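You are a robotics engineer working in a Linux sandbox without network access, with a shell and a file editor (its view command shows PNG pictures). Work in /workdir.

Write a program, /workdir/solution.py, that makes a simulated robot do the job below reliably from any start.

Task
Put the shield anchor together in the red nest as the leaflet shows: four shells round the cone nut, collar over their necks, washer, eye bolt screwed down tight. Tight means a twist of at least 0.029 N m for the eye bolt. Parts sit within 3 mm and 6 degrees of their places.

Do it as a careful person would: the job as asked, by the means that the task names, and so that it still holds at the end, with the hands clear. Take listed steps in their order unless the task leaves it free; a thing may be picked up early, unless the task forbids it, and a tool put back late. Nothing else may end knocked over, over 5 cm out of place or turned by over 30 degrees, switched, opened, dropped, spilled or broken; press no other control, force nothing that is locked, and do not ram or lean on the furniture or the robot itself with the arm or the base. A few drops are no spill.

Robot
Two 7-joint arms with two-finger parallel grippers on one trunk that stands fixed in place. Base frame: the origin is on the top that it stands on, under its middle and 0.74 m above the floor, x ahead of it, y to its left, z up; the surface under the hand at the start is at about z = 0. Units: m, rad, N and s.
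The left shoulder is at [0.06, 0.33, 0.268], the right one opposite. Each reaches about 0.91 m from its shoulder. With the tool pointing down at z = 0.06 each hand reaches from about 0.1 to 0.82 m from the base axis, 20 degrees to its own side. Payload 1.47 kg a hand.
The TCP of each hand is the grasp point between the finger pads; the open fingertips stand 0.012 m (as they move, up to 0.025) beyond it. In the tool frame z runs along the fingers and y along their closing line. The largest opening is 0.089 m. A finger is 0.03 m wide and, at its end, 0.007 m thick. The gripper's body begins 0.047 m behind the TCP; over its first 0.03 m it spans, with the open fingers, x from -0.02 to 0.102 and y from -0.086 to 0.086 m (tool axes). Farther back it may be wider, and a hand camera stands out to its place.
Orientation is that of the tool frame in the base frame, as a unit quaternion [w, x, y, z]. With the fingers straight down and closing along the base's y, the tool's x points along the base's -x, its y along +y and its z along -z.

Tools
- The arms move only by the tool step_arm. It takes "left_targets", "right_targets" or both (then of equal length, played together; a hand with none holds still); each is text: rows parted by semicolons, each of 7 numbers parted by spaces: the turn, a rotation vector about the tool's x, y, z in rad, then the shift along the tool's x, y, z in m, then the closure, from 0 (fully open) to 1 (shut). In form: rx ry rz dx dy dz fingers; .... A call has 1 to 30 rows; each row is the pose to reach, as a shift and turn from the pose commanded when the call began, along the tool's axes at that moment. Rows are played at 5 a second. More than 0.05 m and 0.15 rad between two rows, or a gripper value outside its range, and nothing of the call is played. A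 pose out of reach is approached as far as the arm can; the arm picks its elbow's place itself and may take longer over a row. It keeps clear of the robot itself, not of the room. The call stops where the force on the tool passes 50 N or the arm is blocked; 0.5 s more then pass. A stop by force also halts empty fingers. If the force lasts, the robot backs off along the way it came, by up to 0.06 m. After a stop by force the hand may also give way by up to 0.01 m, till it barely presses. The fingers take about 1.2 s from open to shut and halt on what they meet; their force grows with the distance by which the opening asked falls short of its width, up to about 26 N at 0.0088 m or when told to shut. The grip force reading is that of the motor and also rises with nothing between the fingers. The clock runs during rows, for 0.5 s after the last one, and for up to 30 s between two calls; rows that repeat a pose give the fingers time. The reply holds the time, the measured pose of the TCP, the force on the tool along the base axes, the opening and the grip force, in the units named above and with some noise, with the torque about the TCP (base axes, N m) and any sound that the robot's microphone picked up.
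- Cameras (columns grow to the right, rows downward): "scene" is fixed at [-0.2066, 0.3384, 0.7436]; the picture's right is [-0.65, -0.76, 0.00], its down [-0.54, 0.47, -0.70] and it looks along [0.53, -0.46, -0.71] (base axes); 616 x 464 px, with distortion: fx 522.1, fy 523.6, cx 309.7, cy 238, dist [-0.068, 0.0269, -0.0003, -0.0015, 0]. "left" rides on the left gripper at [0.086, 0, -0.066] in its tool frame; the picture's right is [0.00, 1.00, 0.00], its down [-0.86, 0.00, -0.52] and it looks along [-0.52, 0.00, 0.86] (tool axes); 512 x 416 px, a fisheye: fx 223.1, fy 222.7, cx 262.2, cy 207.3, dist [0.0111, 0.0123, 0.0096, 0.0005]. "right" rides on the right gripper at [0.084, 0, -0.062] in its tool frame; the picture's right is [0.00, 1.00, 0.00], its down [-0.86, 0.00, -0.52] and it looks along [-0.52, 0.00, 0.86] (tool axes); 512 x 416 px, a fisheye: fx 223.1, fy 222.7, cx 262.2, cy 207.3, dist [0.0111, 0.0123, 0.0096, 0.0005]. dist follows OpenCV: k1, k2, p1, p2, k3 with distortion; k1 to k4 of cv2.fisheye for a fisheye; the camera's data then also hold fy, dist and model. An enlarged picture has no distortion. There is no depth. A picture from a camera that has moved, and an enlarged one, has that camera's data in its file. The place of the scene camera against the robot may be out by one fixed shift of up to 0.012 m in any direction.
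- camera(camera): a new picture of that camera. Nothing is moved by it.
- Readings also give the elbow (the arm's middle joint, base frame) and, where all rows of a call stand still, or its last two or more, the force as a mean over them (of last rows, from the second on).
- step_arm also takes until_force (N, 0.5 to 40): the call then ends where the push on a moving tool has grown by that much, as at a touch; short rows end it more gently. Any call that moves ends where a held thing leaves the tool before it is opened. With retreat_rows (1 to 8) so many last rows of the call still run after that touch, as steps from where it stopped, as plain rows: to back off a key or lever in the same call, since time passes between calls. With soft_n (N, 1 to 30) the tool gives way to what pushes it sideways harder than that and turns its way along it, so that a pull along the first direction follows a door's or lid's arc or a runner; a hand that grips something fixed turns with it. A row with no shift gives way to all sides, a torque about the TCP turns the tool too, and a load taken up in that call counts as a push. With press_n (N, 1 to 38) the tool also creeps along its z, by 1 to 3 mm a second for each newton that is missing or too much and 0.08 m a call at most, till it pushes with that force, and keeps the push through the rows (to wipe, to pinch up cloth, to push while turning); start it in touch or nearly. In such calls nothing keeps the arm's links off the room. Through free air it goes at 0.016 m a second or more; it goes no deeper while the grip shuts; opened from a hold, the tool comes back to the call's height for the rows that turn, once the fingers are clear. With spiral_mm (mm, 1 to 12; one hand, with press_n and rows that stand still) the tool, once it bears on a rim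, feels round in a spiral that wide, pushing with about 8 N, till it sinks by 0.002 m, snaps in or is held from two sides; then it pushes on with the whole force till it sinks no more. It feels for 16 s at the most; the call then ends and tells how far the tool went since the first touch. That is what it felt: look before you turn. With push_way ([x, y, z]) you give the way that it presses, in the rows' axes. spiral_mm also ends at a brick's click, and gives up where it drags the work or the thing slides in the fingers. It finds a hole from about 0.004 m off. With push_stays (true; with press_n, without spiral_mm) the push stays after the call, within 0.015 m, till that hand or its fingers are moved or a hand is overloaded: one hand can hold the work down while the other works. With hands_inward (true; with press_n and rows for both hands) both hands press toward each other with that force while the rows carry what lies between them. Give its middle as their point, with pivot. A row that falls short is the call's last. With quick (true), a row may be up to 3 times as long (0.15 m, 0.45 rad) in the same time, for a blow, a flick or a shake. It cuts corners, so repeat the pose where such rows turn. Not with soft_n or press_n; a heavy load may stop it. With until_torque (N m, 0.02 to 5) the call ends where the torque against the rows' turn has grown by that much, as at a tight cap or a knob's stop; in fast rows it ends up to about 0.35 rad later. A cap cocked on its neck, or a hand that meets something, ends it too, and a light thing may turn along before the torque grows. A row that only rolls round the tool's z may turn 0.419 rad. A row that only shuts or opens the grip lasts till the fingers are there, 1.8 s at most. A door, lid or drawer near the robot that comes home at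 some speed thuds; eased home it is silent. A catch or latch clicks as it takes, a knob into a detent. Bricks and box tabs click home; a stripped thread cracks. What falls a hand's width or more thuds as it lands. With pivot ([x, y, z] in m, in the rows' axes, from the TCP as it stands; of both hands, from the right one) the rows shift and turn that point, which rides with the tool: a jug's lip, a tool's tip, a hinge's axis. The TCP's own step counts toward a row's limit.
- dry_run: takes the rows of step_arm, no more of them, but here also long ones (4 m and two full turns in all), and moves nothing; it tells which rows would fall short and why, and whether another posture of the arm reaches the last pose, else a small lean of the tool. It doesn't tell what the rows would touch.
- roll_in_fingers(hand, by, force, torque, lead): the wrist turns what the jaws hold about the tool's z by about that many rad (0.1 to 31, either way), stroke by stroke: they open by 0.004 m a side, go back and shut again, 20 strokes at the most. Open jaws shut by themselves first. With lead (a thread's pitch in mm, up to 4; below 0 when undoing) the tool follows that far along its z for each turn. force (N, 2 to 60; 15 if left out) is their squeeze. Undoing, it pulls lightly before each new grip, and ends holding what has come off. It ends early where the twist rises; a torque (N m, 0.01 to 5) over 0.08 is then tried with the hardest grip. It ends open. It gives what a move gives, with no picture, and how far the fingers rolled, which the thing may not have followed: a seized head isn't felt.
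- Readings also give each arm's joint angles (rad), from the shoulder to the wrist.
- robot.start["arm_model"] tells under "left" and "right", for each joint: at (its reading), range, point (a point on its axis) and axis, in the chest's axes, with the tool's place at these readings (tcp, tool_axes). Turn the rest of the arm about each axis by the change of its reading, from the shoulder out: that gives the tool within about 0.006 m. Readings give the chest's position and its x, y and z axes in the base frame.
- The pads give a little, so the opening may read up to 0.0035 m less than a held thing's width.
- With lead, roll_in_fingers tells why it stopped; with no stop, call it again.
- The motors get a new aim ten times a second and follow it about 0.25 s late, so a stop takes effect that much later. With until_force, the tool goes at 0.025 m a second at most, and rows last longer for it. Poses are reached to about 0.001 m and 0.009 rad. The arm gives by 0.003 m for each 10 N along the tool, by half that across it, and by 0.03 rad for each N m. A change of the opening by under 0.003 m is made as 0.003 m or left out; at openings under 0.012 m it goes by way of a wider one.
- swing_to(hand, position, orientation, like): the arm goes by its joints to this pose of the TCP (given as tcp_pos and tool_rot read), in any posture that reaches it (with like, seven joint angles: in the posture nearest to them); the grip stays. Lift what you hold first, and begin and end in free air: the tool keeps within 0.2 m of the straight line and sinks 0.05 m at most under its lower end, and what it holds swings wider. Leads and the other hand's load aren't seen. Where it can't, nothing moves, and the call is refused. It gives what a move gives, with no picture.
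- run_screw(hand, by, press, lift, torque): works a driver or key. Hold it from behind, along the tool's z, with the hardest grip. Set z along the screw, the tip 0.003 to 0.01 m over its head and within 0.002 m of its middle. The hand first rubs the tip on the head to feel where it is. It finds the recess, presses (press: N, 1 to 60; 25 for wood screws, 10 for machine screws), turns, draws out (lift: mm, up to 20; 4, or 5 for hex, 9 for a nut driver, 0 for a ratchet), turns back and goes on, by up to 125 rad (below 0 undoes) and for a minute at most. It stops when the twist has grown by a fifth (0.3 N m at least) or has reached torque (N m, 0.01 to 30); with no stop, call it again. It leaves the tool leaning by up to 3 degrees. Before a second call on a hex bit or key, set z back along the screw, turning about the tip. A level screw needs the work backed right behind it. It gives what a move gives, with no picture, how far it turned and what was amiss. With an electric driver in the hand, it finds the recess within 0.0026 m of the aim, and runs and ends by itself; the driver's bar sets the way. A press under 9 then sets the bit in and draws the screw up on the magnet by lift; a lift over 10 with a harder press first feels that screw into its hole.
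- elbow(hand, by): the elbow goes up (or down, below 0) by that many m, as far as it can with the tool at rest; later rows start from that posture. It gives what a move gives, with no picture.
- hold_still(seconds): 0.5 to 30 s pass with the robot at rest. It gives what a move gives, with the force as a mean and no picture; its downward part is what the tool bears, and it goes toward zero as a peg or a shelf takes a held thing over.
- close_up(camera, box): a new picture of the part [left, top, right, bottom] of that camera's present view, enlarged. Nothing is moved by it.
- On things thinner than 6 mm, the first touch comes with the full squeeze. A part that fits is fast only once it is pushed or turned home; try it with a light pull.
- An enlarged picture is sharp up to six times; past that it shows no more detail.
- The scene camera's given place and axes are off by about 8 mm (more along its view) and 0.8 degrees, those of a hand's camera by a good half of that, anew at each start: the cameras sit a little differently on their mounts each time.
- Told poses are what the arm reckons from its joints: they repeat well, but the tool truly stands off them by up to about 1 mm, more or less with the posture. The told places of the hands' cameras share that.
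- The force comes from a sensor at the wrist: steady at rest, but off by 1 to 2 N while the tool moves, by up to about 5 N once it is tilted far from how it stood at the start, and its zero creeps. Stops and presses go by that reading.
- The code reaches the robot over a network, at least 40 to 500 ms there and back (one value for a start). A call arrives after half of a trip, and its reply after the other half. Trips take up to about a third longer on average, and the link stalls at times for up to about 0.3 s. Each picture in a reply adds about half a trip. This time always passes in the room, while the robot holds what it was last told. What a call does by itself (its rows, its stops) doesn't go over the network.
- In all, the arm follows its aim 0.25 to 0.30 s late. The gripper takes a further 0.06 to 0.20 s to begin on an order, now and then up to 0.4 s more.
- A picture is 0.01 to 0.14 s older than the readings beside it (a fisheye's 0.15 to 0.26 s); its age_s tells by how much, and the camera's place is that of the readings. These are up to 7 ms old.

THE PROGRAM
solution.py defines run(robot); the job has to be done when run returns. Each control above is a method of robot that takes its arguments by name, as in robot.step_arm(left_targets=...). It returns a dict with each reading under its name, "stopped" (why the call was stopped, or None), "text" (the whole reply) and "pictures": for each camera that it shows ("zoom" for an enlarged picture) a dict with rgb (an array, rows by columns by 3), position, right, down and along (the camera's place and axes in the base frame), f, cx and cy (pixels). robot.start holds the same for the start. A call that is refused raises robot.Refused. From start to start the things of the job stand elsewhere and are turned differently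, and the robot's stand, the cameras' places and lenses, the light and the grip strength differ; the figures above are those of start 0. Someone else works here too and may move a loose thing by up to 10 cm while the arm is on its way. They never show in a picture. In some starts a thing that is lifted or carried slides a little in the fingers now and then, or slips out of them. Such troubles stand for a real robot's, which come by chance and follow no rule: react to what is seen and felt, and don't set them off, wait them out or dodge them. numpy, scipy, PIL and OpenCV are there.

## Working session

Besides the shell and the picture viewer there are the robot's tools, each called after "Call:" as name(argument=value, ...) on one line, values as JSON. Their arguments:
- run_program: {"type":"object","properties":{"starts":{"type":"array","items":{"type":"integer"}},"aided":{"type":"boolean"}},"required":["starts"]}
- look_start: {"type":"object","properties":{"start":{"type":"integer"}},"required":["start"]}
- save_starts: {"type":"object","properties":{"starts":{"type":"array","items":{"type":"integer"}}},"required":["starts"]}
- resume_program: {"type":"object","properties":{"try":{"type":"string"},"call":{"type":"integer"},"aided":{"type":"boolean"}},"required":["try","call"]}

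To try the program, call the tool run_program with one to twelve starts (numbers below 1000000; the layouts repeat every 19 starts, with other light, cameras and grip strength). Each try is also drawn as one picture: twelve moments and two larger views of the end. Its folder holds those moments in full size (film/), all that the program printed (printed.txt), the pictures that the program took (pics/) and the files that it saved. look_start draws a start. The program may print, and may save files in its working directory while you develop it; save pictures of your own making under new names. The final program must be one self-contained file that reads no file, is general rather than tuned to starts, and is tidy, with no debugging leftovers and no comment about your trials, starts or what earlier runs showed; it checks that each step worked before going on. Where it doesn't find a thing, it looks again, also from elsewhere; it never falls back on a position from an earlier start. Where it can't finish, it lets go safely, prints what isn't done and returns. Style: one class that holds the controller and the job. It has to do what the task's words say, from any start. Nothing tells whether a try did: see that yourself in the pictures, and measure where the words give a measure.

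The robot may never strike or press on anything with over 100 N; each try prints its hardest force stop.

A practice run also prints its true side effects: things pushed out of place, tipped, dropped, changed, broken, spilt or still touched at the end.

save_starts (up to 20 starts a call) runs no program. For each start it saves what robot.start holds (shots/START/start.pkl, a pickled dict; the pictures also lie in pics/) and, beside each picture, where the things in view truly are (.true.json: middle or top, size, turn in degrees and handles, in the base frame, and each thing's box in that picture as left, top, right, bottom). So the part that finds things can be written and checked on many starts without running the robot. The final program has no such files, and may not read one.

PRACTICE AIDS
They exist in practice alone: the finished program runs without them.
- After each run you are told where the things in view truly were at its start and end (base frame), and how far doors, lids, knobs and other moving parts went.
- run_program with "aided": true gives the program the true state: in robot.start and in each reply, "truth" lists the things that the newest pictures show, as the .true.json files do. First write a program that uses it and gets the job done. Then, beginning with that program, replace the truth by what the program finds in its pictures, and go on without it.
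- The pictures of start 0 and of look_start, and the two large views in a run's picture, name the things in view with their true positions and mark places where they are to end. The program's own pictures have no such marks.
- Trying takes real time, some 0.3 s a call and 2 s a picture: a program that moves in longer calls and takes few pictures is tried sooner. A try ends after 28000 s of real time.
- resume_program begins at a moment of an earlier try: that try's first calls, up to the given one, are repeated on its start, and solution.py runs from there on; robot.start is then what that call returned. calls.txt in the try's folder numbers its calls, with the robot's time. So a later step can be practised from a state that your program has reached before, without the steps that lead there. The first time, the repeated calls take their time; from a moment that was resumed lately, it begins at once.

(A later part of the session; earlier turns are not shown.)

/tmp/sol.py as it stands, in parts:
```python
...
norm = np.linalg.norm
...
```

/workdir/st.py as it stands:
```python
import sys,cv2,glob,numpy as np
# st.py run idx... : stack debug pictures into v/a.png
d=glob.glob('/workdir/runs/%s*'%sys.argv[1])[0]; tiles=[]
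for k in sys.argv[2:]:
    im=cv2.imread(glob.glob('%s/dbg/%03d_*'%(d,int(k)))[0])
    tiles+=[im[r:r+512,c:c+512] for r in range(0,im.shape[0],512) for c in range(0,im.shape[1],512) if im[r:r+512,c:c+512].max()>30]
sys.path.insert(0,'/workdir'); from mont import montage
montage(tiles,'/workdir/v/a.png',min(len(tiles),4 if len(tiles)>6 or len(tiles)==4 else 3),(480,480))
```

```bash
cd /workdir && grep -v "tops" runs/025_start3/log.txt | cut -c1-190 | sed -n '/INSTALL shell 2/,$p' | head -170
```

```text
  210 #112 INSTALL shell 2
  224 #116   plan left cost 0.24 gap 30.0 elbow 322 open 20 polar [407.4 -27.3 121.6 -65.6  -0.1  -0.1]
  233 #120   locate shell 2 [430.3 144.   13.9] tilt(-0.2 0.1 +1) hd177 m0.91/232 [14]
  233 #121   plan left cost 0.05 gap 30.0 elbow 316 open 20 polar [406.1 -27.2 121.6 -65.8   0.   -0.2]
  242 #128   locate shell 2 [430.5 143.9  14. ] tilt(-0.3 0.3 +1) hd177 m0.88/208 [15]
  253 #135   took shell 2 top left w4.7
  255 #136 DROPPING shell 2 [376.   88.4 170.6] tilt(-0.2 0.0 +1) hd178 m0.00/0
  257 #137    SOUND heard thud
  258 #138 TROUBLE in play : the shell 2 slipped out of the left hand 
  258 #138 RECOVER shell 2 False
  258 #138   release left  F [-0.6  0.3  0.4]
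  262 #140 INSTALL shell 2
  262 #140 survey for shell 2
  314 #166    search SHELL [305.1 167.2  12.8] tilt(-57.3 -32.7 +0) hd-147 m0.80/458 M1.58 [16]
  314 #168    search COLLAR [279.2 -45.1   0.4] tilt(0.1 0.1 +1) hd-2 m0.75/330 M1.79 [17]
  314 #169    search BOLT [ 434.7 -211.5   17.7] tilt(0.9 -89.1 +0) hd-89 m0.55/210 M1.23 [18]
  314 #169    search SHELL [ 434.5 -129.2   -6.4] tilt(1.7 -88.3 +0) hd-88 m0.51/145 M1.10 [19]
  314 #169    search COLLAR [ 442.7 -200.2   15. ] tilt(-78.8 -2.2 +0) hd-178 m0.60/149 M1.16 [20]
  314 #169    leaflet [515.4  31.8   0.2] tilt(0.0 -0.0 +1) hd-2 m0.00/0
  314 #169    nest [314.9  44.1  -0.1] tilt(0.0 -0.1 +1) hd-0 m0.67/474
  314 #169    bolt holder [ 279.  -185.8   -0.1] tilt(0.0 -0.0 +1) hd-75 m0.86/372
  314 #169    shell holder [388.4 176.2  -0.2] tilt(-0.0 0.0 +1) hd178 m0.92/302
  314 #169    cone nut [313.9  45.8  12.7] tilt(-0.2 -1.0 +1) hd45 m0.85/209
  314 #169    shell 1 [313.7  45.3  18. ] tilt(0.2 -0.2 +1) hd-1 m0.88/425
  314 #169    shell 2 [365.  208.7  13.8] tilt(0.1 0.3 +1) hd178 m0.00/0
  314 #169    shell 3 [363.3 145.2  13.8] tilt(-0.1 -0.1 +1) hd179 m0.00/0
  314 #169    shell 4 [305.1 167.2  12.8] tilt(-57.3 -32.7 +0) hd-147 m0.00/0
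  314 #169    collar [279.2 -45.1   0.4] tilt(0.1 0.1 +1) hd-2 m0.00/0
  314 #169    washer [ 253.2 -228.2   22.9] tilt(0.1 0.3 +1) hd-75 m0.00/0
  314 #169    eye bolt [ 434.7 -211.5   17.7] tilt(0.9 -89.1 +0) hd-89 m0.00/0
  350 #172   plan left cost 0.25 gap 30.0 elbow 354 open 20 polar [320.1 -22.1 121.4 -69.9  -0.3   0. ]
  359 #176   locate shell 2 [364.4 210.4  13.8] tilt(-0.1 0.1 +1) hd178 m0.94/231 [21]
  359 #177   plan left cost 0.07 gap 30.0 elbow 355 open 20 polar [318.6 -21.9 121.5 -70.2  -0.1  -0.2]
  368 #184   locate shell 2 [364.5 211.   13.8] tilt(-0.1 0.1 +1) hd178 m0.95/206 [22]
  379 #191   took shell 2 top left w4.7
  379 #192   plan left cost 0.47 gap 30.0 elbow 355 open 0 polar [377.3 -49.3 135.6 -40.7  -0.    0. ]
  383 #194   plan right cost 1.40 gap 30.0 elbow 282 open 89 polar [408.3  27.4 271.2 -87.4  -0.    0. ]
  387 #198   sight shell 2 [300.1  43.   60.5] tilt(-0.5 -0.2 +1) hd179 m0.92/356 nest [313.9  45.4  -0.2] tilt(0.1 -0.1 +1) hd0 m0.78/469 slid [ 0.6  2.   1.5  0.1  0.3 -0.8] [23]
  402 #206   release left [313.6  44.8  27.6] tilt(-0.1 0.2 +1) hd-180 m0.92/356 F [-0.5 -0.1  0.2]
  405 #211   sight shell 2 [314.1  45.4  18.1] tilt(-0.1 -0.1 +1) hd-178 m0.92/412 nest [313.9  45.7  -0.2] tilt(0.1 -0.1 +1) hd0 m0.83/417  [24]
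  405 #211 INSTALL shell 3
  420 #215   plan right cost 0.36 gap 30.0 elbow 310 open 20 polar [558.9  58.2 121.5  31.   -0.   -0.2]
  428 #219   locate shell 3 [363.8 146.2  13.8] tilt(-0.1 -0.5 +1) hd178 m0.84/251 [25]
  428 #220   plan right cost 0.17 gap 30.0 elbow 233 open 20 polar [559.6  58.2 121.5  30.3   0.2  -0.5]
  437 #227   locate shell 3 [364.3 144.5  13.9] tilt(-0.3 0.3 +1) hd180 m0.80/254 [26]
  446 #232   took shell 3 top right w4.7
  446 #233   plan right cost 0.23 gap 30.0 elbow 274 open 0 polar [460.7  56.6 135.4 -56.5  -0.    0. ]
  451 #235   plan left cost 1.34 gap 30.0 elbow 281 open 89 polar [374.5 -15.2 271.2  75.2  -0.   -0. ]
  454 #239   sight shell 3 [313.8  57.1  61.1] tilt(0.2 0.4 +1) hd92 m0.86/308 nest [315.2  43.6   0.1] tilt(0.1 -0.1 +1) hd-0 m0.78/479 slid [-1.5 -1.1  0.7  0.1 -0.   1.8] [27]
  470 #247   release right [315.3  43.3  28.4] tilt(-0.5 0.2 +1) hd90 m0.86/308 F [ 0.8 -0.5 -0.4]
  473 #252   sight shell 3 [314.9  43.8  17.6] tilt(0.3 -0.0 +1) hd89 m0.77/328 nest [315.5  43.5   0.1] tilt(0.2 -0.1 +1) hd-0 m0.80/486  [28]
  473 #252 INSTALL shell 4
  486 #256   plan left cost 0.88 gap 11.9 elbow 368 open 32 polar [ 282.9  -41.2   26.9 -106.1    2.7    9.4]
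  496 #260   locate shell 4 [304.6 168.5  13.2] tilt(-57.4 -32.6 +0) hd-147 m0.82/307 [29]
  496 #261   plan left cost 0.65 gap 13.6 elbow 358 open 32 polar [ 281.5  -41.1   27.  -106.2    3.1    9.1]
  508 #269   locate shell 4 [304.5 168.3  13.1] tilt(-57.4 -32.6 +0) hd-147 m0.92/321 [30]
  515 #273    stop: stopped in row 3 (left hand): the force on the tool changed by as much as was asked; the commanded pose now lies on the 
  515 #273   touched; to go [-0.6  0.6 -1.2] tcp z 28.2
  520 #277    stop: stopped in row 1 (left hand): the held thing left the tool; the commanded pose is now the measured one
  520 #277 TROUBLE in play : the left arm was stopped: stopped in row 1 (left hand): the held thing left the tool; the commanded pose is now the measured one 
  520 #277 RECOVER shell 4 False
  520 #277   release left  F [-0.5  0.1  1.4]
  524 #279 INSTALL shell 4
  524 #279 survey for shell 4
  576 #305    search SHELL [299.  176.5  12.8] tilt(-57.8 -32.2 +0) hd-148 m0.85/417 M1.64 [31]
  576 #305    search COLLAR [286.  173.2  14.9] tilt(27.6 -60.3 +0) hd-62 m0.32/290 M0.72 
  576 #307    search COLLAR [279.3 -45.    0.2] tilt(-0.0 -0.1 +1) hd4 m0.77/331 M1.81 [32]
  576 #308    search BOLT [ 434.6 -211.8   17.6] tilt(1.4 -87.1 +0) hd-89 m0.59/211 M1.26 [33]
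  576 #308    search SHELL [ 432.7 -138.5   -4.2] tilt(0.2 -85.9 +0) hd-90 m0.67/144 M1.21 [34]
  576 #308    search COLLAR [ 442.9 -198.4   15. ] tilt(-79.0 -2.4 +0) hd-178 m0.63/155 M1.21 [35]
  576 #308    leaflet [515.5  31.7   0. ] tilt(-0.0 -0.0 +1) hd-2 m0.00/0
  576 #308    nest [314.8  44.    0.3] tilt(0.1 -0.1 +1) hd-0 m0.64/424
  576 #308    bolt holder [ 278.9 -185.8   -0.1] tilt(0.0 0.0 +1) hd-75 m0.88/370
  576 #308    shell holder [388.2 176.2  -0.1] tilt(-0.0 0.1 +1) hd178 m0.94/302
  576 #308    cone nut [315.6  43.6  12.6] tilt(-0.1 0.4 +1) hd45 m0.64/36
  576 #308    shell 1 [315.7  43.3  17.9] tilt(0.0 0.1 +1) hd-1 m0.92/362
  576 #308    shell 2 [315.   43.6  17.6] tilt(0.2 -0.0 +1) hd-178 m0.88/226
  576 #308    shell 3 [314.9  43.8  17.6] tilt(0.3 -0.0 +1) hd89 m0.77/328
  576 #308    shell 4 [299.  176.5  12.8] tilt(-57.8 -32.2 +0) hd-148 m0.00/0
  576 #308    collar [279.3 -45.    0.2] tilt(-0.0 -0.1 +1) hd4 m0.00/0
  576 #308    washer [ 253.1 -228.2   22.9] tilt(0.1 0.4 +1) hd-75 m0.00/0
  576 #308    eye bolt [ 434.6 -211.8   17.6] tilt(1.4 -87.1 +0) hd-89 m0.00/0
  612 #311   plan left cost 2.38 gap 30.0 elbow 504 open 32 polar [ 267.   -40.3   27.1 -107.5   -3.3   -9.8]
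  622 #315   locate shell 4 [298.1 178.1  13.1] tilt(-57.7 -32.3 +0) hd-148 m0.83/307 [36]
  622 #316   plan left cost 2.53 gap 30.0 elbow 507 open 32 polar [ 265.1  -40.1   27.2 -107.6   -3.2  -10.6]
  634 #324   locate shell 4 [298.2 178.   12.9] tilt(-57.8 -32.2 +0) hd-148 m0.87/321 [37]
  637 #325    stop: stopped in row 2 (left hand): the force on the tool changed by as much as was asked; the commanded pose now lies on the 
  637 #325   touched; to go [ 0.  -0.2 -1.7] tcp z 28.9
  644 #330 TROUBLE in take : the fingers did not shut on the shell 4 
  644 #330 RECOVER shell 4 False
  644 #330   release left  F [-0.6  0.   0.8]
  646 #331 INSTALL shell 4
  646 #331 survey for shell 4
  699 #359    search COLLAR [279.3 -45.1   0.1] tilt(-0.2 0.0 +1) hd-1 m0.78/330 M1.79 [38]
  699 #360    search BOLT [ 434.8 -211.7   17.3] tilt(0.9 -89.1 +0) hd-89 m0.53/209 M1.19 [39]
  699 #360    search COLLAR [ 443.  -200.4   14.9] tilt(-79.0 -2.1 +0) hd-178 m0.61/149 M1.20 [40]
  699 #360    leaflet [515.3  31.7   0.3] tilt(0.0 -0.0 +1) hd-2 m0.00/0
  699 #360    nest [314.9  43.7   0.4] tilt(0.1 -0.1 +1) hd0 m0.65/422
  699 #360    bolt holder [ 279.  -185.9   -0.2] tilt(0.0 0.0 +1) hd-75 m0.88/370
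  699 #360    shell holder [388.2 176.1  -0.2] tilt(0.0 0.0 +1) hd178 m0.92/302
  699 #360    cone nut [315.6  43.6  12.6] tilt(-0.1 0.4 +1) hd45 m0.64/36
  699 #360    shell 1 [315.7  43.3  17.9] tilt(0.0 0.1 +1) hd-1 m0.92/362
  699 #360    shell 2 [315.   43.6  17.6] tilt(0.2 -0.0 +1) hd-178 m0.88/226
  699 #360    shell 3 [314.9  43.8  17.6] tilt(0.3 -0.0 +1) hd89 m0.77/328
  699 #360    shell 4 [362.  144.9  13.7] tilt(0.7 -0.1 +1) hd177 m0.00/0
  699 #360    collar [279.3 -45.1   0.1] tilt(-0.2 0.0 +1) hd-1 m0.00/0
  699 #360    washer [ 253.1 -228.3   22.9] tilt(0.1 0.3 +1) hd-75 m0.00/0
  699 #360    eye bolt [ 434.8 -211.7   17.3] tilt(0.9 -89.1 +0) hd-89 m0.00/0
  732 #363   plan left cost 0.23 gap 30.0 elbow 348 open 20 polar [347.9 -32.1 121.4 -60.8  -0.3   0.7]
  740 #367   locate shell 4 [330.1 149.   12.9] tilt(6.3 0.8 +1) hd178 m0.42/315 [41]
  740 #368   plan left cost 0.19 gap 30.0 elbow 346 open 20 polar [326.8 -33.2 120.8 -58.5  -4.2   4.9]
  744 #371   locate shell 4 [330.6 147.5  13. ] tilt(4.0 4.6 +1) hd178 m0.43/307 [42]
  744 #372   plan left cost 0.14 gap 30.0 elbow 359 open 20 polar [320.5 -32.8 120.6 -58.9  -6.1   0.8]
  753 #379   locate shell 4 [330.2 145.1  13.1] tilt(1.4 4.0 +1) hd178 m0.48/280 [43]
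  763 #385 TROUBLE in take : the fingers did not shut on the shell 4 
  763 #385 RECOVER shell 4 True
  763 #385   release left  F [-0.4  0.3  0.7]
  765 #386 INSTALL shell 4
  765 #386 survey for shell 4
  818 #414    search COLLAR [279.2 -45.1   0.2] tilt(0.0 -0.1 +1) hd-3 m0.76/330 M1.82 [44]
  818 #415    search BOLT [ 434.5 -211.7   17.6] tilt(1.4 -87.1 +0) hd-89 m0.58/211 M1.27 [45]
  818 #415    search COLLAR [ 442.6 -197.4   15. ] tilt(-78.8 -3.3 +0) hd-177 m0.62/154 M1.21 [46]
  818 #415    leaflet [515.4  31.5   0. ] tilt(-0.0 0.0 +1) hd-2 m0.00/0
  818 #415    nest [314.9  43.9   0.4] tilt(0.0 -0.1 +1) hd-0 m0.65/423
  818 #415    bolt holder [ 279.  -185.7   -0.3] tilt(0.0 -0.0 +1) hd-75 m0.87/370
  818 #415    shell holder [388.3 176.2  -0.1] tilt(-0.0 0.1 +1) hd178 m0.94/302
  818 #415    cone nut [315.6  43.6  12.6] tilt(-0.1 0.4 +1) hd45 m0.64/36
  818 #415    shell 1 [315.7  43.3  17.9] tilt(0.0 0.1 +1) hd-1 m0.92/362
  818 #415    shell 2 [315.   43.6  17.6] tilt(0.2 -0.0 +1) hd-178 m0.88/226
  818 #415    shell 3 [314.9  43.8  17.6] tilt(0.3 -0.0 +1) hd89 m0.77/328
  818 #415    shell 4 [362.4 144.5  13.8] tilt(0.5 0.3 +1) hd178 m0.00/0
  818 #415    collar [279.2 -45.1   0.2] tilt(0.0 -0.1 +1) hd-3 m0.00/0
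  818 #415    washer [ 253.2 -228.1   22.7] tilt(0.1 0.3 +1) hd-75 m0.00/0
  818 #415    eye bolt [ 434.5 -211.7   17.6] tilt(1.4 -87.1 +0) hd-89 m0.00/0
  848 #418   plan left cost 1.14 gap 30.0 elbow 345 open 20 polar [347.7 -32.1 121.6 -60.2  -0.5   0.2]
  856 #422 TROUBLE in locate : the shell 4 is not where it was [47]
  856 #422 RECOVER shell 4 False
  856 #422   release left  F [-0.5  0.4  0.7]
  861 #423 INSTALL shell 4
  861 #423 survey for shell 4
  913 #449    search SHELL [301.3 172.9  12.8] tilt(-57.4 -32.6 +0) hd-147 m0.85/416 M1.67 [48]
  913 #449    search COLLAR [294.3 158.7  13.1] tilt(-30.4 59.0 +0) hd121 m0.42/297 M0.76 
  913 #451    search COLLAR [279.3 -44.9   0.1] tilt(0.1 -0.0 +1) hd-1 m0.77/330 M1.78 [49]
  913 #452    search BOLT [ 434.8 -211.6   17.5] tilt(1.5 -87.1 +0) hd-89 m0.59/211 M1.26 [50]
  913 #452    search SHELL [ 439.2 -219.1   19.9] tilt(0.6 84.3 +0) hd89 m0.63/230 M1.21 [51]
  913 #452    search COLLAR [ 442.8 -197.    15. ] tilt(-78.8 -2.6 +0) hd-177 m0.66/152 M1.26 [52]
  913 #452    leaflet [515.4  31.9   0.2] tilt(0.1 -0.1 +1) hd-2 m0.00/0
  913 #452    nest [315.   44.    0.4] tilt(0.0 -0.1 +1) hd0 m0.66/425
  913 #452    bolt holder [ 278.9 -185.6   -0.2] tilt(0.1 -0.1 +1) hd-75 m0.86/370
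  913 #452    shell holder [388.2 176.4  -0.1] tilt(-0.0 -0.0 +1) hd178 m0.95/302
  913 #452    cone nut [315.6  43.6  12.6] tilt(-0.1 0.4 +1) hd45 m0.64/36
  913 #452    shell 1 [315.7  43.3  17.9] tilt(0.0 0.1 +1) hd-1 m0.92/362
  913 #452    shell 2 [315.   43.6  17.6] tilt(0.2 -0.0 +1) hd-178 m0.88/226
  913 #452    shell 3 [314.9  43.8  17.6] tilt(0.3 -0.0 +1) hd89 m0.77/328
  913 #452    shell 4 [301.3 172.9  12.8] tilt(-57.4 -32.6 +0) hd-147 m0.00/0
  913 #452    collar [279.3 -44.9   0.1] tilt(0.1 -0.0 +1) hd-1 m0.00/0
  913 #452    washer [ 253.1 -228.    22.8] tilt(0.1 0.2 +1) hd-75 m0.00/0
  913 #452    eye bolt [ 434.8 -211.6   17.5] tilt(1.5 -87.1 +0) hd-89 m0.00/0
  947 #455   plan left cost 2.38 gap 30.0 elbow 494 open 32 polar [ 271.4  -40.6   27.1 -106.9   -3.1   -9.9]
  957 #459   locate shell 4 [300.5 174.5  13.1] tilt(-57.4 -32.6 +0) hd-147 m0.85/307 [53]
  957 #460   plan left cost 2.81 gap 30.0 elbow 501 open 32 polar [ 269.3  -40.4   27.3 -107.    -3.1  -11.3]
  970 #468   locate shell 4 [300.5 174.5  12.9] tilt(-57.4 -32.6 +0) hd-147 m0.83/320 [54]
  976 #472    stop: stopped in row 2 (left hand): the force on the tool changed by as much as was asked; the commanded pose now lies on the 
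  976 #472   touched; to go [ 0.4  0.7 -1.6] tcp z 28.9
  983 #477 TROUBLE in take : the fingers did not shut on the shell 4 
  983 #477 RECOVER shell 4 False
  983 #477   release left  F [-1.   0.4  0.9]
  985 #478 INSTALL shell 4
  985 #478 survey for shell 4
 1038 #504    search COLLAR [290.6 161.2  14. ] tilt(33.1 -56.5 +0) hd-57 m0.36/315 M0.84 
```

```bash
cd /workdir && grep -l "slipped out\|left the tool" runs/*/log.txt; for f in $(grep -l "slipped out\|left the tool" runs/*/log.txt); do echo == $f; grep "slipped out\|DROPPING\|left the tool" $f | cut -c1-160; done; grep -h "slid" runs/02[3-5]*/log.txt | sed 's/.*sight \([a-z]* *[a-z0-9]*\) .*slid \(\[[^]]*\]\).*/\1 \2/' | awk '{print}' | python -c "
import sys,re,numpy as np
for l in sys.stdin:
    v=np.array(re.findall(r'-?\d+\.?\d*',l[l.rindex('['):]),float)
    if np.linalg.norm(v[:3])>4 or np.linalg.norm(v[3:])>5: print(l.strip())
"
```

```text
runs/019_start5/log.txt
runs/020_start5/log.txt
runs/023_start8/log.txt
runs/025_start3/log.txt
runs/025_start4/log.txt
runs/025_start5/log.txt
== runs/019_start5/log.txt
  235 #159    stop: stopped in row 7 (left hand): the held thing left the tool; the commanded pose is now the measured one
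  235 #159 TROUBLE in play : the shell 2 slipped out of the left hand 
  480 #321    stop: stopped in row 10 (left hand): the held thing left the tool; the commanded pose is now the measured one
  480 #321 TROUBLE in play : the collar slipped out of the left hand 
== runs/020_start5/log.txt
  182 #109    stop: stopped in row 7 (left hand): the held thing left the tool; the commanded pose is now the measured one
  182 #109 TROUBLE in play : the shell 1 slipped out of the left hand 
== runs/023_start8/log.txt
  262 #130    stop: stopped in row 8 (left hand): the held thing left the tool; the commanded pose is now the measured one
  262 #130 TROUBLE in play : the shell 1 slipped out of the left hand 
== runs/025_start3/log.txt
  255 #136 DROPPING shell 2 [376.   88.4 170.6] tilt(-0.2 0.0 +1) hd178 m0.00/0
  258 #138 TROUBLE in play : the shell 2 slipped out of the left hand 
  520 #277    stop: stopped in row 1 (left hand): the held thing left the tool; the commanded pose is now the measured one
  520 #277 TROUBLE in play : the left arm was stopped: stopped in row 1 (left hand): the held thing left the tool; the commanded pose is now the measured one 
== runs/025_start4/log.txt
  118 #58 DROPPING cone nut [342.2  -4.5 125.3] tilt(0.3 -0.2 +1) hd2 m0.00/0
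  121 #60 TROUBLE in play : the cone nut slipped out of the right hand 
  266 #130    stop: stopped in row 5 (left hand): the held thing left the tool; the commanded pose is now the measured one
  266 #130 TROUBLE in play : the cone nut slipped out of the left hand 
  666 #385    stop: stopped in row 10 (left hand): the held thing left the tool; the commanded pose is now the measured one
  666 #385 TROUBLE in play : the shell 3 slipped out of the left hand 
== runs/025_start5/log.txt
  131 #58    stop: stopped in row 13 (right hand): the held thing left the tool; the commanded pose is now the measured one
  131 #58 TROUBLE in play : the cone nut slipped out of the right hand 
shell 1 [-0.2 -4.1  1.5 -1.7  0.6  2.1]
shell 3 [ 1.2 -4.9  0.7 -1.8  0.3  2.1]
shell 1 [-2.8 -6.5  1.4 -1.2  1.3  2.6]
shell 1 [-0.8 -4.   2.  -0.2  0.1  1.6]
shell 2 [-1.  -5.9  2.4 -2.7  0.3  1.8]
shell 2 [-0.8 -2.2 -4.8 -2.1  0.9  2.6]
shell 4 [-1.   4.   1.6  1.   0.2 -1.7]
```

```bash
cd /workdir && python st.py 025_start3 29 30 41 43 && grep -v "tops" runs/025_start4/log.txt | cut -c1-190 | grep -n "TROUBLE\|DROPPING\|INSTALL\|shell 4 \[" | head -70
```

```text
1:   11 #4 INSTALL cone nut
19:   54 #38    shell 4 [331.6 147.1  13.9] tilt(-0.1 -0.2 +1) hd151 m0.00/0
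28:  118 #58 DROPPING cone nut [342.2  -4.5 125.3] tilt(0.3 -0.2 +1) hd2 m0.00/0
30:  121 #60 TROUBLE in play : the cone nut slipped out of the right hand 
36:  135 #69 INSTALL cone nut
37:  142 #71 TROUBLE in choose : no hand has a clear way there 
42:  151 #77 INSTALL cone nut
57:  199 #107    shell 4 [331.6 147.1  13.9] tilt(-0.0 -0.2 +1) hd150 m0.00/0
69:  266 #130 TROUBLE in play : the cone nut slipped out of the left hand 
72:  270 #132 INSTALL cone nut
88:  322 #163    shell 4 [331.6 147.   13.7] tilt(-0.1 -0.1 +1) hd150 m0.00/0
109:  448 #225 INSTALL shell 1
120:  502 #267 INSTALL shell 2
131:  561 #310 TROUBLE in put_in : the shell 2 does not sit right 
137:  582 #322 INSTALL shell 2
148:  630 #361 INSTALL shell 3
157:  666 #385 TROUBLE in play : the shell 3 slipped out of the left hand 
160:  669 #387 INSTALL shell 3
176:  714 #416    shell 4 [335.8  86.2  13. ] tilt(63.0 -27.0 +0) hd-27 m0.00/0
190:  798 #458 INSTALL shell 4
191:  808 #460 TROUBLE in choose : no hand has a clear way there 
193:  808 #460 INSTALL shell 4
209:  849 #488    shell 4 [335.7  86.1  12.9] tilt(63.0 -27.0 +0) hd-27 m0.00/0
213:  884 #490 TROUBLE in choose : no hand has a clear way there 
215:  884 #490 INSTALL shell 4
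231:  926 #518    shell 4 [335.7  86.3  13. ] tilt(63.1 -26.9 +0) hd-27 m0.00/0
235:  959 #520 TROUBLE in choose : no hand has a clear way there 
237:  959 #520 INSTALL shell 4
253: 1000 #548    shell 4 [335.5  86.2  13. ] tilt(63.0 -27.0 +0) hd-27 m0.00/0
257: 1033 #550 TROUBLE in choose : no hand has a clear way there 
259: 1033 #550 INSTALL shell 4
275: 1074 #578    shell 4 [335.6  86.2  13. ] tilt(63.0 -27.0 +0) hd-27 m0.00/0
279: 1105 #580 TROUBLE in choose : no hand has a clear way there 
281: 1105 #580 INSTALL shell 4
297: 1146 #608    shell 4 [335.7  86.3  13.1] tilt(63.0 -27.0 +0) hd-27 m0.00/0
301: 1176 #610 TROUBLE in choose : no hand has a clear way there 
303: 1176 #610 INSTALL shell 4
319: 1217 #638    shell 4 [335.7  86.2  13.1] tilt(63.0 -27.0 +0) hd-27 m0.00/0
323: 1254 #640 TROUBLE in choose : no hand has a clear way there 
325: 1254 #640 INSTALL shell 4
341: 1295 #668    shell 4 [335.6  86.2  13. ] tilt(63.1 -26.9 +0) hd-27 m0.00/0
345: 1331 #670 TROUBLE in choose : no hand has a clear way there 
346: 1331 #670 TROUBLE in persist : the shell 4 gives trouble again and again 
```

View /workdir/v/a.png

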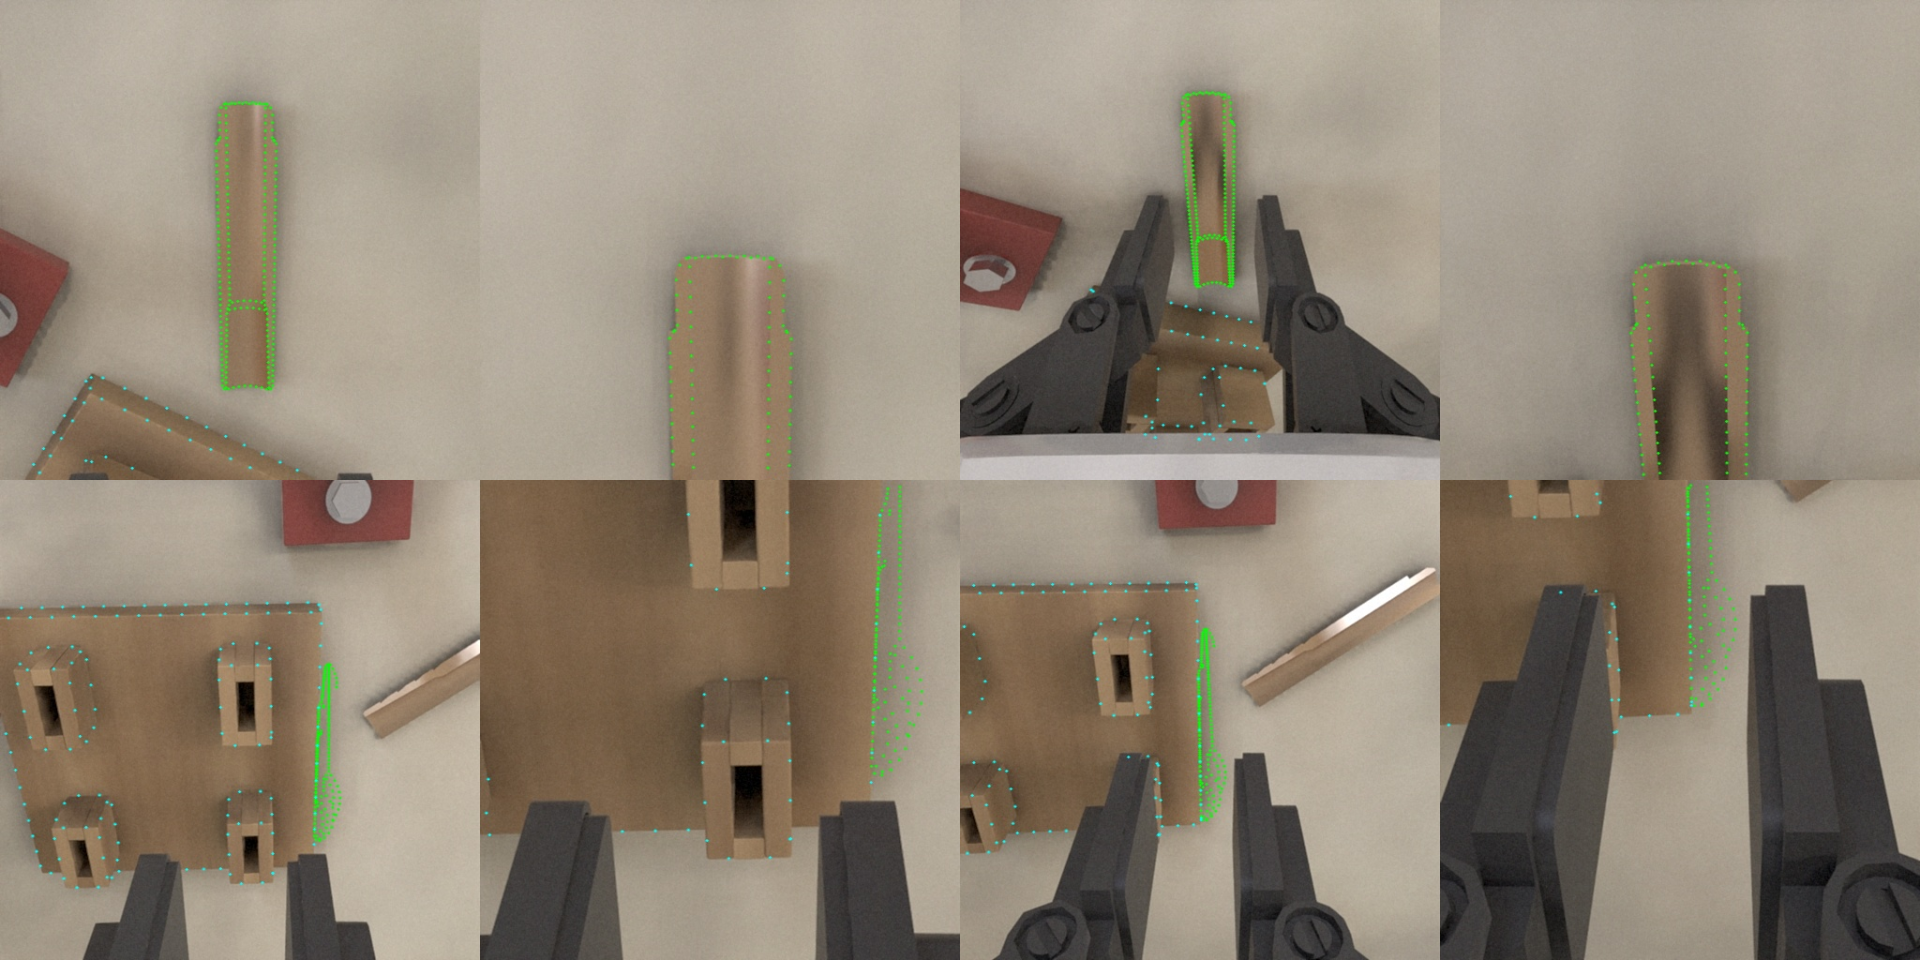

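```bash
cd /workdir && grep -v "tops" runs/025_start4/log.txt | cut -c1-200 | sed -n '24,176p' | grep -v "leaflet\|holder \[\|washer \[\|eye bolt \[\|collar \[\|search BOLT\|search COLLAR\|nest \[.*/[0-9]*$"; echo; for r in 019_start5 020_start5 023_start8; do echo == $r; grep -A22 "slipped out" runs/$r/log.txt | grep "slipped\|search SHELL\|shell . \[\|collar \[" | cut -c1-150; done
```

```text
   98 #43   locate cone nut [398.3 -14.   -0.1] tilt(-0.0 -0.1 +1) hd7 m0.88/163 [4]
   98 #44   plan right cost 0.04 gap 30.0 elbow 289 open 34 polar [462.9  43.   49.9  -6.1   0.1  -0.1]
  107 #50   locate cone nut [398.4 -14.7  -0.1] tilt(0.1 -0.1 +1) hd7 m0.89/160 [5]
  116 #57   took cone nut top right w18.9
  118 #58 DROPPING cone nut [342.2  -4.5 125.3] tilt(0.3 -0.2 +1) hd2 m0.00/0
  119 #59    SOUND heard thud
  121 #60 TROUBLE in play : the cone nut slipped out of the right hand 
  121 #60 RECOVER cone nut False
  121 #60   release right  F [0.4 0.2 0. ]
  130 #64   plan left cost 1.37 gap 30.0 elbow 283 open 89 polar [390.6 -22.2 221.2  82.2  -0.   -0. ]
  132 #66   plan right cost 1.36 gap 30.0 elbow 284 open 89 polar [387.9  21.2 221.2 -81.2  -0.    0. ]
  135 #69   sight cone nut [308.5  -8.8  -0.7] tilt(4.3 -1.8 +1) hd-1 m0.72/112 nest [312.5  -5.1  -0.6] tilt(0.0 -0.1 +1) hd-0 m0.81/433  [6]
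  135 #69 INSTALL cone nut
  142 #71 TROUBLE in choose : no hand has a clear way there 
  142 #71 RECOVER cone nut False
  142 #72   plan left cost 1.51 gap 30.0 elbow 259 open 89 polar [333.4 -22.5 221.2  97.5   0.   -0. ]
  149 #74   plan right cost 1.49 gap 30.0 elbow 260 open 89 polar [329.7  20.8 221.2 -95.8   0.    0. ]
  151 #77   sight cone nut [313.9  -5.9   3.5] tilt(-0.5 1.3 +1) hd1 m0.61/137 nest [312.9  -5.5  -0.6] tilt(0.0 -0.2 +1) hd-0 m0.80/414  [7]
  151 #77 INSTALL cone nut
  151 #77 survey for cone nut
  199 #103    search NUT [  63.4 -123.1   13.6] tilt(-66.3 22.6 +0) hd157 m0.33/282 M0.63 
  199 #107    search NUT [438.9  -1.6  13.4] tilt(-84.6 0.1 +0) hd180 m0.78/315 M1.18 [10]
  199 #107    cone nut [438.9  -1.6  13.4] tilt(-84.6 0.1 +0) hd180 m0.61/137
  199 #107    shell 1 [422.7 167.1  13.8] tilt(0.1 -0.2 +1) hd149 m0.00/0
  199 #107    shell 2 [389.9 111.5  13.9] tilt(-0.1 0.2 +1) hd148 m0.00/0
  199 #107    shell 3 [364.7 201.8  13.9] tilt(-0.2 0.3 +1) hd150 m0.00/0
  199 #107    shell 4 [331.6 147.1  13.9] tilt(-0.0 -0.2 +1) hd150 m0.00/0
  234 #110   plan left cost 1.99 gap 29.6 elbow 337 open 41 polar [ 497.9  -41.8   28.6 -138.4    3.6   -4. ]
  244 #113   locate cone nut [439.2  -3.   13.7] tilt(-83.5 -0.3 +0) hd-180 m0.89/161 [11]
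  244 #114   plan left cost 1.79 gap 27.7 elbow 275 open 41 polar [ 498.9  -41.9   28.8 -137.9    4.4   -4.8]
  254 #121   locate cone nut [439.3  -3.7  13.7] tilt(-83.5 -0.1 +0) hd-180 m0.89/161 [12]
  264 #128   took cone nut side left w25.7
  264 #129   plan left cost 0.93 gap 30.0 elbow 384 open 0 polar [316.2 -18.  200.  -93.7 -89.8   5.8]
  266 #130    stop: stopped in row 5 (left hand): the held thing left the tool; the commanded pose is now the measured one
  266 #130    SOUND heard thud
  266 #130 TROUBLE in play : the cone nut slipped out of the left hand 
  266 #130 RECOVER cone nut True
  266 #130   release left  F [-0.1  0.2 -0.2]
  270 #132 INSTALL cone nut
  270 #132 survey for cone nut
  322 #159    search NUT [  54.6 -132.4   13. ] tilt(-46.3 43.5 +0) hd136 m0.47/331 M0.72 [14]
  322 #163    search NUT [414.8 -27.2  13.4] tilt(-44.5 44.7 +0) hd135 m0.75/306 M1.26 [17]
  322 #163    cone nut [414.8 -27.2  13.4] tilt(-44.5 44.7 +0) hd135 m0.61/137
  322 #163    shell 1 [422.7 167.   13.8] tilt(0.1 -0.2 +1) hd149 m0.00/0
  322 #163    shell 2 [389.7 111.6  13.8] tilt(-0.0 0.2 +1) hd148 m0.00/0
  322 #163    shell 3 [364.6 201.6  13.8] tilt(-0.2 0.3 +1) hd150 m0.00/0
  322 #163    shell 4 [331.6 147.   13.7] tilt(-0.1 -0.1 +1) hd150 m0.00/0
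  359 #166   plan right cost 0.40 gap 30.0 elbow 326 open 41 polar [465.9  41.4  28.4  93.5  -6.9  -0.4]
  368 #169   locate cone nut [414.9 -29.2  13.4] tilt(-44.4 44.8 +0) hd135 m0.83/161 [18]
  368 #170   plan right cost 0.21 gap 30.0 elbow 281 open 41 polar [464.7  41.2  28.4  93.6  -6.7  -0.4]
  379 #177   locate cone nut [415.  -29.4  13.3] tilt(-44.5 44.8 +0) hd135 m0.88/160 [19]
  389 #184   took cone nut side right w25.2
  389 #185   plan right cost 0.93 gap 30.0 elbow 389 open 0 polar [316.2  18.  200.   93.7  89.8   5.8]
  394 #187   plan left cost 0.93 gap 5.6 elbow 298 open 34 polar [513.1 -60.3 243.9  36.9   0.1  -0. ]
  401 #192   locate cone nut [ 314.2 -112.9  194.6] tilt(-0.3 -0.1 +1) hd109 m0.80/411 [20]
  401 #193   plan left cost 0.67 gap 6.3 elbow 272 open 34 polar [510.7 -60.2 244.6  34.6   0.3  -0. ]
  410 #201   locate cone nut [ 313.6 -112.9  194. ] tilt(-0.5 -0.0 +1) hd109 m0.79/351 [21]
  417 #206   release right [ 313.9 -112.4  194.1] tilt(-0.3 -0.1 +1) hd109 m0.61/137 F [ 1.7  2.4 -0.2]
  420 #208   took cone nut top left w19.2
  430 #212   plan left cost 0.17 gap 30.0 elbow 288 open 0 polar [419.3 -52.7  61.7  82.7  -0.   -0. ]
  433 #214   plan right cost 1.59 gap 30.0 elbow 287 open 89 polar [397.3  14.8 255.  -74.8  -0.    0. ]
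  436 #217   sight cone nut [315.7  -1.8  57.2] tilt(-0.9 0.0 +1) hd166 m0.85/229 nest [313.7  -3.5  -0.1] tilt(0.1 -0.2 +1) hd-0 m0.74/448 slid [-0.4 -2.7 -0.2 -0.3  0.9  1.2] [22]
  444 #221   release left [314.6  -3.4  12.4] tilt(-0.1 0.2 +1) hd165 m0.85/229 F [-1.6  2.2  4.9]
  448 #225   sight cone nut [313.8  -2.4  12.9] tilt(0.5 -0.2 +1) hd165 m0.88/173 nest [313.8  -2.7   0.5] tilt(0.1 -0.2 +1) hd-0 m0.80/433  [23]
  448 #225 INSTALL shell 1
  456 #228   plan left cost 0.30 gap 30.0 elbow 302 open 20 polar [389.2 -24.1 121.5  83.4   0.1   0.1]
  460 #231   locate shell 1 [422.5 165.6  13.8] tilt(-0.5 -0.1 +1) hd151 m0.70/280 [24]
  460 #232   plan left cost 0.14 gap 30.0 elbow 302 open 20 polar [388.6 -24.4 121.4  85.4   0.3  -0.4]
  467 #239   locate shell 1 [421.6 165.1  13.7] tilt(0.0 0.1 +1) hd150 m0.87/215 [25]
  477 #246   took shell 1 top left w4.8
  477 #247   plan left cost 0.47 gap 30.0 elbow 302 open 0 polar [423.8 -51.7 136.2 -38.3  -0.    0. ]
  484 #250   plan right cost 1.36 gap 30.0 elbow 282 open 89 polar [387.9  21.3 271.2 -81.3  -0.    0. ]
  487 #254   sight shell 1 [327.    0.3  60.6] tilt(1.2 -0.9 +1) hd2 m0.81/336 nest [315.5  -4.1   0.2] tilt(0.2 -0.2 +1) hd-0 m0.85/513 slid [-0.8  2.6 -0.5  0.7  0.9  1.6] [26]
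  500 #262   release left [315.1  -4.2  28.1] tilt(-0.1 0.2 +1) hd0 m0.81/336 F [-0.1  0.6 -0.7]
  502 #267   sight shell 1 [316.   -3.   18.4] tilt(0.2 -0.5 +1) hd2 m0.70/427 nest [316.1  -3.6   0. ] tilt(0.2 -0.2 +1) hd0 m0.77/463  [27]
  502 #267 INSTALL shell 2
  515 #271   plan right cost 0.33 gap 30.0 elbow 307 open 20 polar [550.7  54.2 121.4   3.5  -0.1   0.1]
  522 #275   locate shell 2 [389.4 108.8  13.8] tilt(-0.2 0.3 +1) hd151 m0.90/274 [28]
  522 #276   plan right cost 0.17 gap 30.0 elbow 250 open 20 polar [547.8  54.1 121.4   7.2  -0.3   0.1]
  530 #283   locate shell 2 [388.7 107.9  13.7] tilt(0.3 0.5 +1) hd150 m0.84/216 [29]
  539 #290   took shell 2 top right w4.8
  539 #291   plan right cost 0.47 gap 30.0 elbow 292 open 0 polar [409.6  52.8 135.7  37.2  -0.   -0. ]
  542 #293   plan left cost 1.37 gap 30.0 elbow 272 open 89 polar [392.3 -22.1 271.2  82.1  -0.   -0. ]
  545 #297   sight shell 2 [302.7  -1.8  56.3] tilt(-0.8 -1.9 +1) hd-178 m0.64/414 nest [314.1  -5.6  -0.5] tilt(0.1 -0.2 +1) hd-0 m0.71/468 slid [-0.8 -2.2 -4.8 -2.1  0.9  2.6] [30]
  558 #305   release right [316.6  -5.6  28.9] tilt(-0.4 0.0 +1) hd180 m0.64/414 F [-0.4  0.2  1.9]
  561 #310   sight shell 2 [314.5  -5.   19. ] tilt(-3.5 0.5 +1) hd-179 m0.94/438 nest [313.7  -5.5  -0.4] tilt(0.1 -0.1 +1) hd-0 m0.81/387  [31]
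  561 #310 TROUBLE in put_in : the shell 2 does not sit right 
  561 #310 RECOVER shell 2 False
  561 #310   release right  F [0.1 0.1 0.5]
  576 #316   plan left cost 1.51 gap 30.0 elbow 246 open 89 polar [334.8 -22.5 271.2  97.5   0.   -0. ]
  579 #318   plan right cost 1.36 gap 30.0 elbow 279 open 89 polar [386.8  20.9 271.2 -81.   -0.    0. ]
  582 #322   sight shell 2 [313.8  -4.7  18.1] tilt(-3.6 0.6 +1) hd-178 m0.82/353 nest [313.1  -4.7  -0.2] tilt(0.1 -0.1 +1) hd0 m0.76/381  [32]
  582 #322 INSTALL shell 2
  588 #325   plan left cost 1.86 gap 3.8 elbow 321 open 13 polar [410.2 -54.5 125.  -33.7   2.6  -2.6]
  596 #329   locate shell 2 [316.6  -4.5  18.2] tilt(-3.9 0.7 +1) hd-179 m0.76/275 [33]
  596 #330   plan left cost 1.90 gap 3.2 elbow 308 open 13 polar [411.  -54.2 125.1 -35.2   2.7  -2.9]
  604 #337   locate shell 2 [316.6  -4.5  18.3] tilt(-4.0 1.0 +1) hd180 m0.94/254 [34]
  614 #344   took shell 2 top left w4.8
  614 #345   plan left cost 0.32 gap 30.0 elbow 308 open 0 polar [415.5 -53.5 135.8 -36.3  -0.    0. ]
  615 #347   plan right cost 1.36 gap 30.0 elbow 280 open 89 polar [389.1  21.  271.2 -81.   -0.    0. ]
  618 #351   sight shell 2 [303.8  -6.4  62.6] tilt(-0.4 -0.3 +1) hd179 m0.94/376 nest [315.6  -4.1   0.1] tilt(0.1 -0.2 +1) hd0 m0.82/433 slid [-1.2  1.5  1.9 -0.7  0.2 -1. ] [35]
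  627 #356   release left [315.7  -4.2  27.1] tilt(-0.0 -0.0 +1) hd-180 m0.94/376 F [ 0.1  0.8 -0.4]
  630 #361   sight shell 2 [316.1  -3.8  18.7] tilt(-0.2 -0.4 +1) hd-180 m0.90/442 nest [315.7  -4.2   0.1] tilt(0.1 -0.2 +1) hd0 m0.82/428  [36]
  630 #361 INSTALL shell 3
  643 #365   plan left cost 0.31 gap 30.0 elbow 268 open 20 polar [321.3 -22.6 121.4  82.2  -0.2  -0.3]
  646 #368   locate shell 3 [363.7 200.4  13.8] tilt(0.2 0.3 +1) hd153 m0.81/276 [37]
  646 #369   plan left cost 0.17 gap 30.0 elbow 269 open 20 polar [321.6 -22.9 121.5  86.4  -0.4   0. ]
  654 #376   locate shell 3 [363.  200.4  13.8] tilt(-0.1 -0.1 +1) hd149 m0.99/205 [38]
  663 #383   took shell 3 top left w4.8
  663 #384   plan left cost 0.22 gap 30.0 elbow 286 open 0 polar [413.9 -51.9 135.8  51.9  -0.   -0. ]
  666 #385    stop: stopped in row 10 (left hand): the held thing left the tool; the commanded pose is now the measured one
  666 #385    SOUND heard thud
  666 #385 TROUBLE in play : the shell 3 slipped out of the left hand 
  666 #385 RECOVER shell 3 False
  666 #385   release left  F [0.2 0.3 0.3]
  669 #387 INSTALL shell 3
  669 #387 survey for shell 3
  714 #412    search SHELL [ 104.9 -180.7   -3.7] tilt(-49.8 40.1 +0) hd140 m0.55/325 M0.92 [40]
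  714 #416    search SHELL [335.8  86.2  13. ] tilt(63.0 -27.0 +0) hd-27 m0.80/460 M1.63 [43]
  714 #416    cone nut [314.4  -4.4  12.5] tilt(1.3 1.1 +1) hd164 m0.60/107
  714 #416    shell 1 [314.3  -4.1  17.3] tilt(0.3 1.6 +1) hd-1 m0.55/411
  714 #416    shell 2 [316.1  -3.8  18.7] tilt(-0.2 -0.4 +1) hd-180 m0.90/442
  714 #416    shell 3 [331.4 147.4  13.8] tilt(-0.2 -0.1 +1) hd151 m0.00/0
  714 #416    shell 4 [335.8  86.2  13. ] tilt(63.0 -27.0 +0) hd-27 m0.00/0

== 019_start5
  235 #159 TROUBLE in play : the shell 2 slipped out of the left hand 
  274 #183    shell 1 [313.   -5.1  18.6] tilt(0.4 -0.2 +1) hd-1 m0.83/418
  274 #183    shell 2 [446.   55.5  14. ] tilt(-0.1 -0.4 +1) hd-169 m0.00/0
  274 #183    shell 3 [368.6 107.5  14.1] tilt(-0.3 -0.1 +1) hd-170 m0.00/0
  274 #183    shell 4 [378.   44.3  14. ] tilt(-0.1 -0.1 +1) hd-170 m0.00/0
  274 #183    collar [233.9  69.3   0.1] tilt(-0.0 -0.0 +1) hd-1 m0.00/0
  303 #188   locate shell 2 [445.1  55.8  14. ] tilt(-0.0 -0.0 +1) hd-171 m0.85/270 [19]
  311 #196   locate shell 2 [445.3  55.7  14. ] tilt(-0.3 0.2 +1) hd-172 m0.96/253 [20]
  480 #321 TROUBLE in play : the collar slipped out of the left hand 
  520 #343    shell 1 [313.7  -5.3  18.3] tilt(0.2 -0.1 +1) hd-3 m0.91/348
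  520 #343    shell 2 [314.   -5.3  19. ] tilt(0.4 -0.1 +1) hd178 m0.75/142
  520 #343    shell 3 [314.3  -5.   17.8] tilt(-0.4 -0.1 +1) hd90 m0.89/214
  520 #343    shell 4 [313.   -5.4  17.7] tilt(0.3 0.1 +1) hd-90 m0.90/292
  520 #343    collar [237.4  15.9  12.1] tilt(0.0 0.0 -1) hd3 m0.00/0
  548 #348   locate collar [237.3  16.1  12.2] tilt(1.1 -0.1 -1) hd2 m0.74/169 [35]
  559 #356   locate collar [237.9  15.4  12.1] tilt(0.7 -0.2 -1) hd2 m0.80/152 [36]
== 020_start5
  182 #109 TROUBLE in play : the shell 1 slipped out of the left hand 
  226 #134    shell 1 [435.1 118.4  13.9] tilt(0.1 0.2 +1) hd-171 m0.00/0
  226 #134    shell 2 [446.1  55.6  14. ] tilt(-0.1 -0.2 +1) hd-169 m0.00/0
  226 #134    shell 3 [367.8 107.   13.9] tilt(0.1 -0.1 +1) hd-171 m0.00/0
  226 #134    shell 4 [378.8  43.9  13.9] tilt(-0.2 0.0 +1) hd-170 m0.00/0
  226 #134    collar [234.5  68.7   0. ] tilt(0.0 0.0 +1) hd-2 m0.00/0
  262 #140   locate shell 1 [434.6 120.   13.9] tilt(-0.0 -0.6 +1) hd-166 m0.79/269 [14]
  271 #148   locate shell 1 [434.9 118.9  14. ] tilt(-0.0 -0.5 +1) hd-166 m0.83/224 [15]
== 023_start8
  262 #130 TROUBLE in play : the shell 1 slipped out of the left hand 
  310 #160    shell 1 [413.7 308.9  13.9] tilt(-0.1 0.3 +1) hd-145 m0.00/0
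  310 #160    shell 2 [450.  255.8  13.9] tilt(0.1 0.4 +1) hd-146 m0.00/0
  310 #160    shell 3 [357.8 270.3  14. ] tilt(-0.3 -0.0 +1) hd-145 m0.00/0
  310 #160    shell 4 [393.9 217.4  14. ] tilt(0.0 0.1 +1) hd-145 m0.00/0
  310 #160    collar [261.   77.1   0. ] tilt(-0.1 -0.1 +1) hd4 m0.00/0
  350 #167   locate shell 1 [413.2 309.8  14. ] tilt(-0.7 0.4 +1) hd-145 m0.80/253 [18]
```

```bash
cd /workdir && ls runs/025_start4/film runs/025_start4/pics | head -40; ls runs/025_start4/pics | tail -5
```

```text
runs/025_start4/film:
00_0s.png
01_50s.png
02_106s.png
03_151s.png
04_230s.png
05_333s.png
06_426s.png
07_588s.png
08_813s.png
09_1008s.png
10_1181s.png
11_1331s.png

runs/025_start4/pics:
000_left.json
000_left.png
000_right.json
000_right.png
000_scene.json
000_scene.png
009_left.json
009_left.png
010_zoom.json
010_zoom.png
011_zoom.json
011_zoom.png
015_right.json
015_right.png
016_zoom.json
016_zoom.png
017_zoom.json
017_zoom.png
018_left.json
018_left.png
019_right.json
019_right.png
026_left.json
026_left.png
027_right.json
721_zoom.png
722_zoom.json
722_zoom.png
723_zoom.json
723_zoom.png
```

```bash
cd /workdir && python st.py 025_start4 43 6 7 31; cat runs/025_start4/printed.txt | tail -30 | cut -c1-250
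```

```text
Trying again, since the cone nut slipped out of the right hand.
Trying again, since no hand has a clear way there.
Trying again, since the cone nut slipped out of the left hand.
Trying again, since the shell 2 does not sit right.
Trying again, since the shell 3 slipped out of the left hand.
Trying again, since no hand has a clear way there.
Trying again, since no hand has a clear way there.
Trying again, since no hand has a clear way there.
Trying again, since no hand has a clear way there.
Trying again, since no hand has a clear way there.
Trying again, since no hand has a clear way there.
Trying again, since no hand has a clear way there.
Trying again, since no hand has a clear way there.
Stopped, since the shell 4 gives trouble again and again. Not done: put in the shell 4, put in the collar, put in the washer, put in the eye bolt, screw the eye bolt down tight
t=1331 real=2358 cpu=323
```

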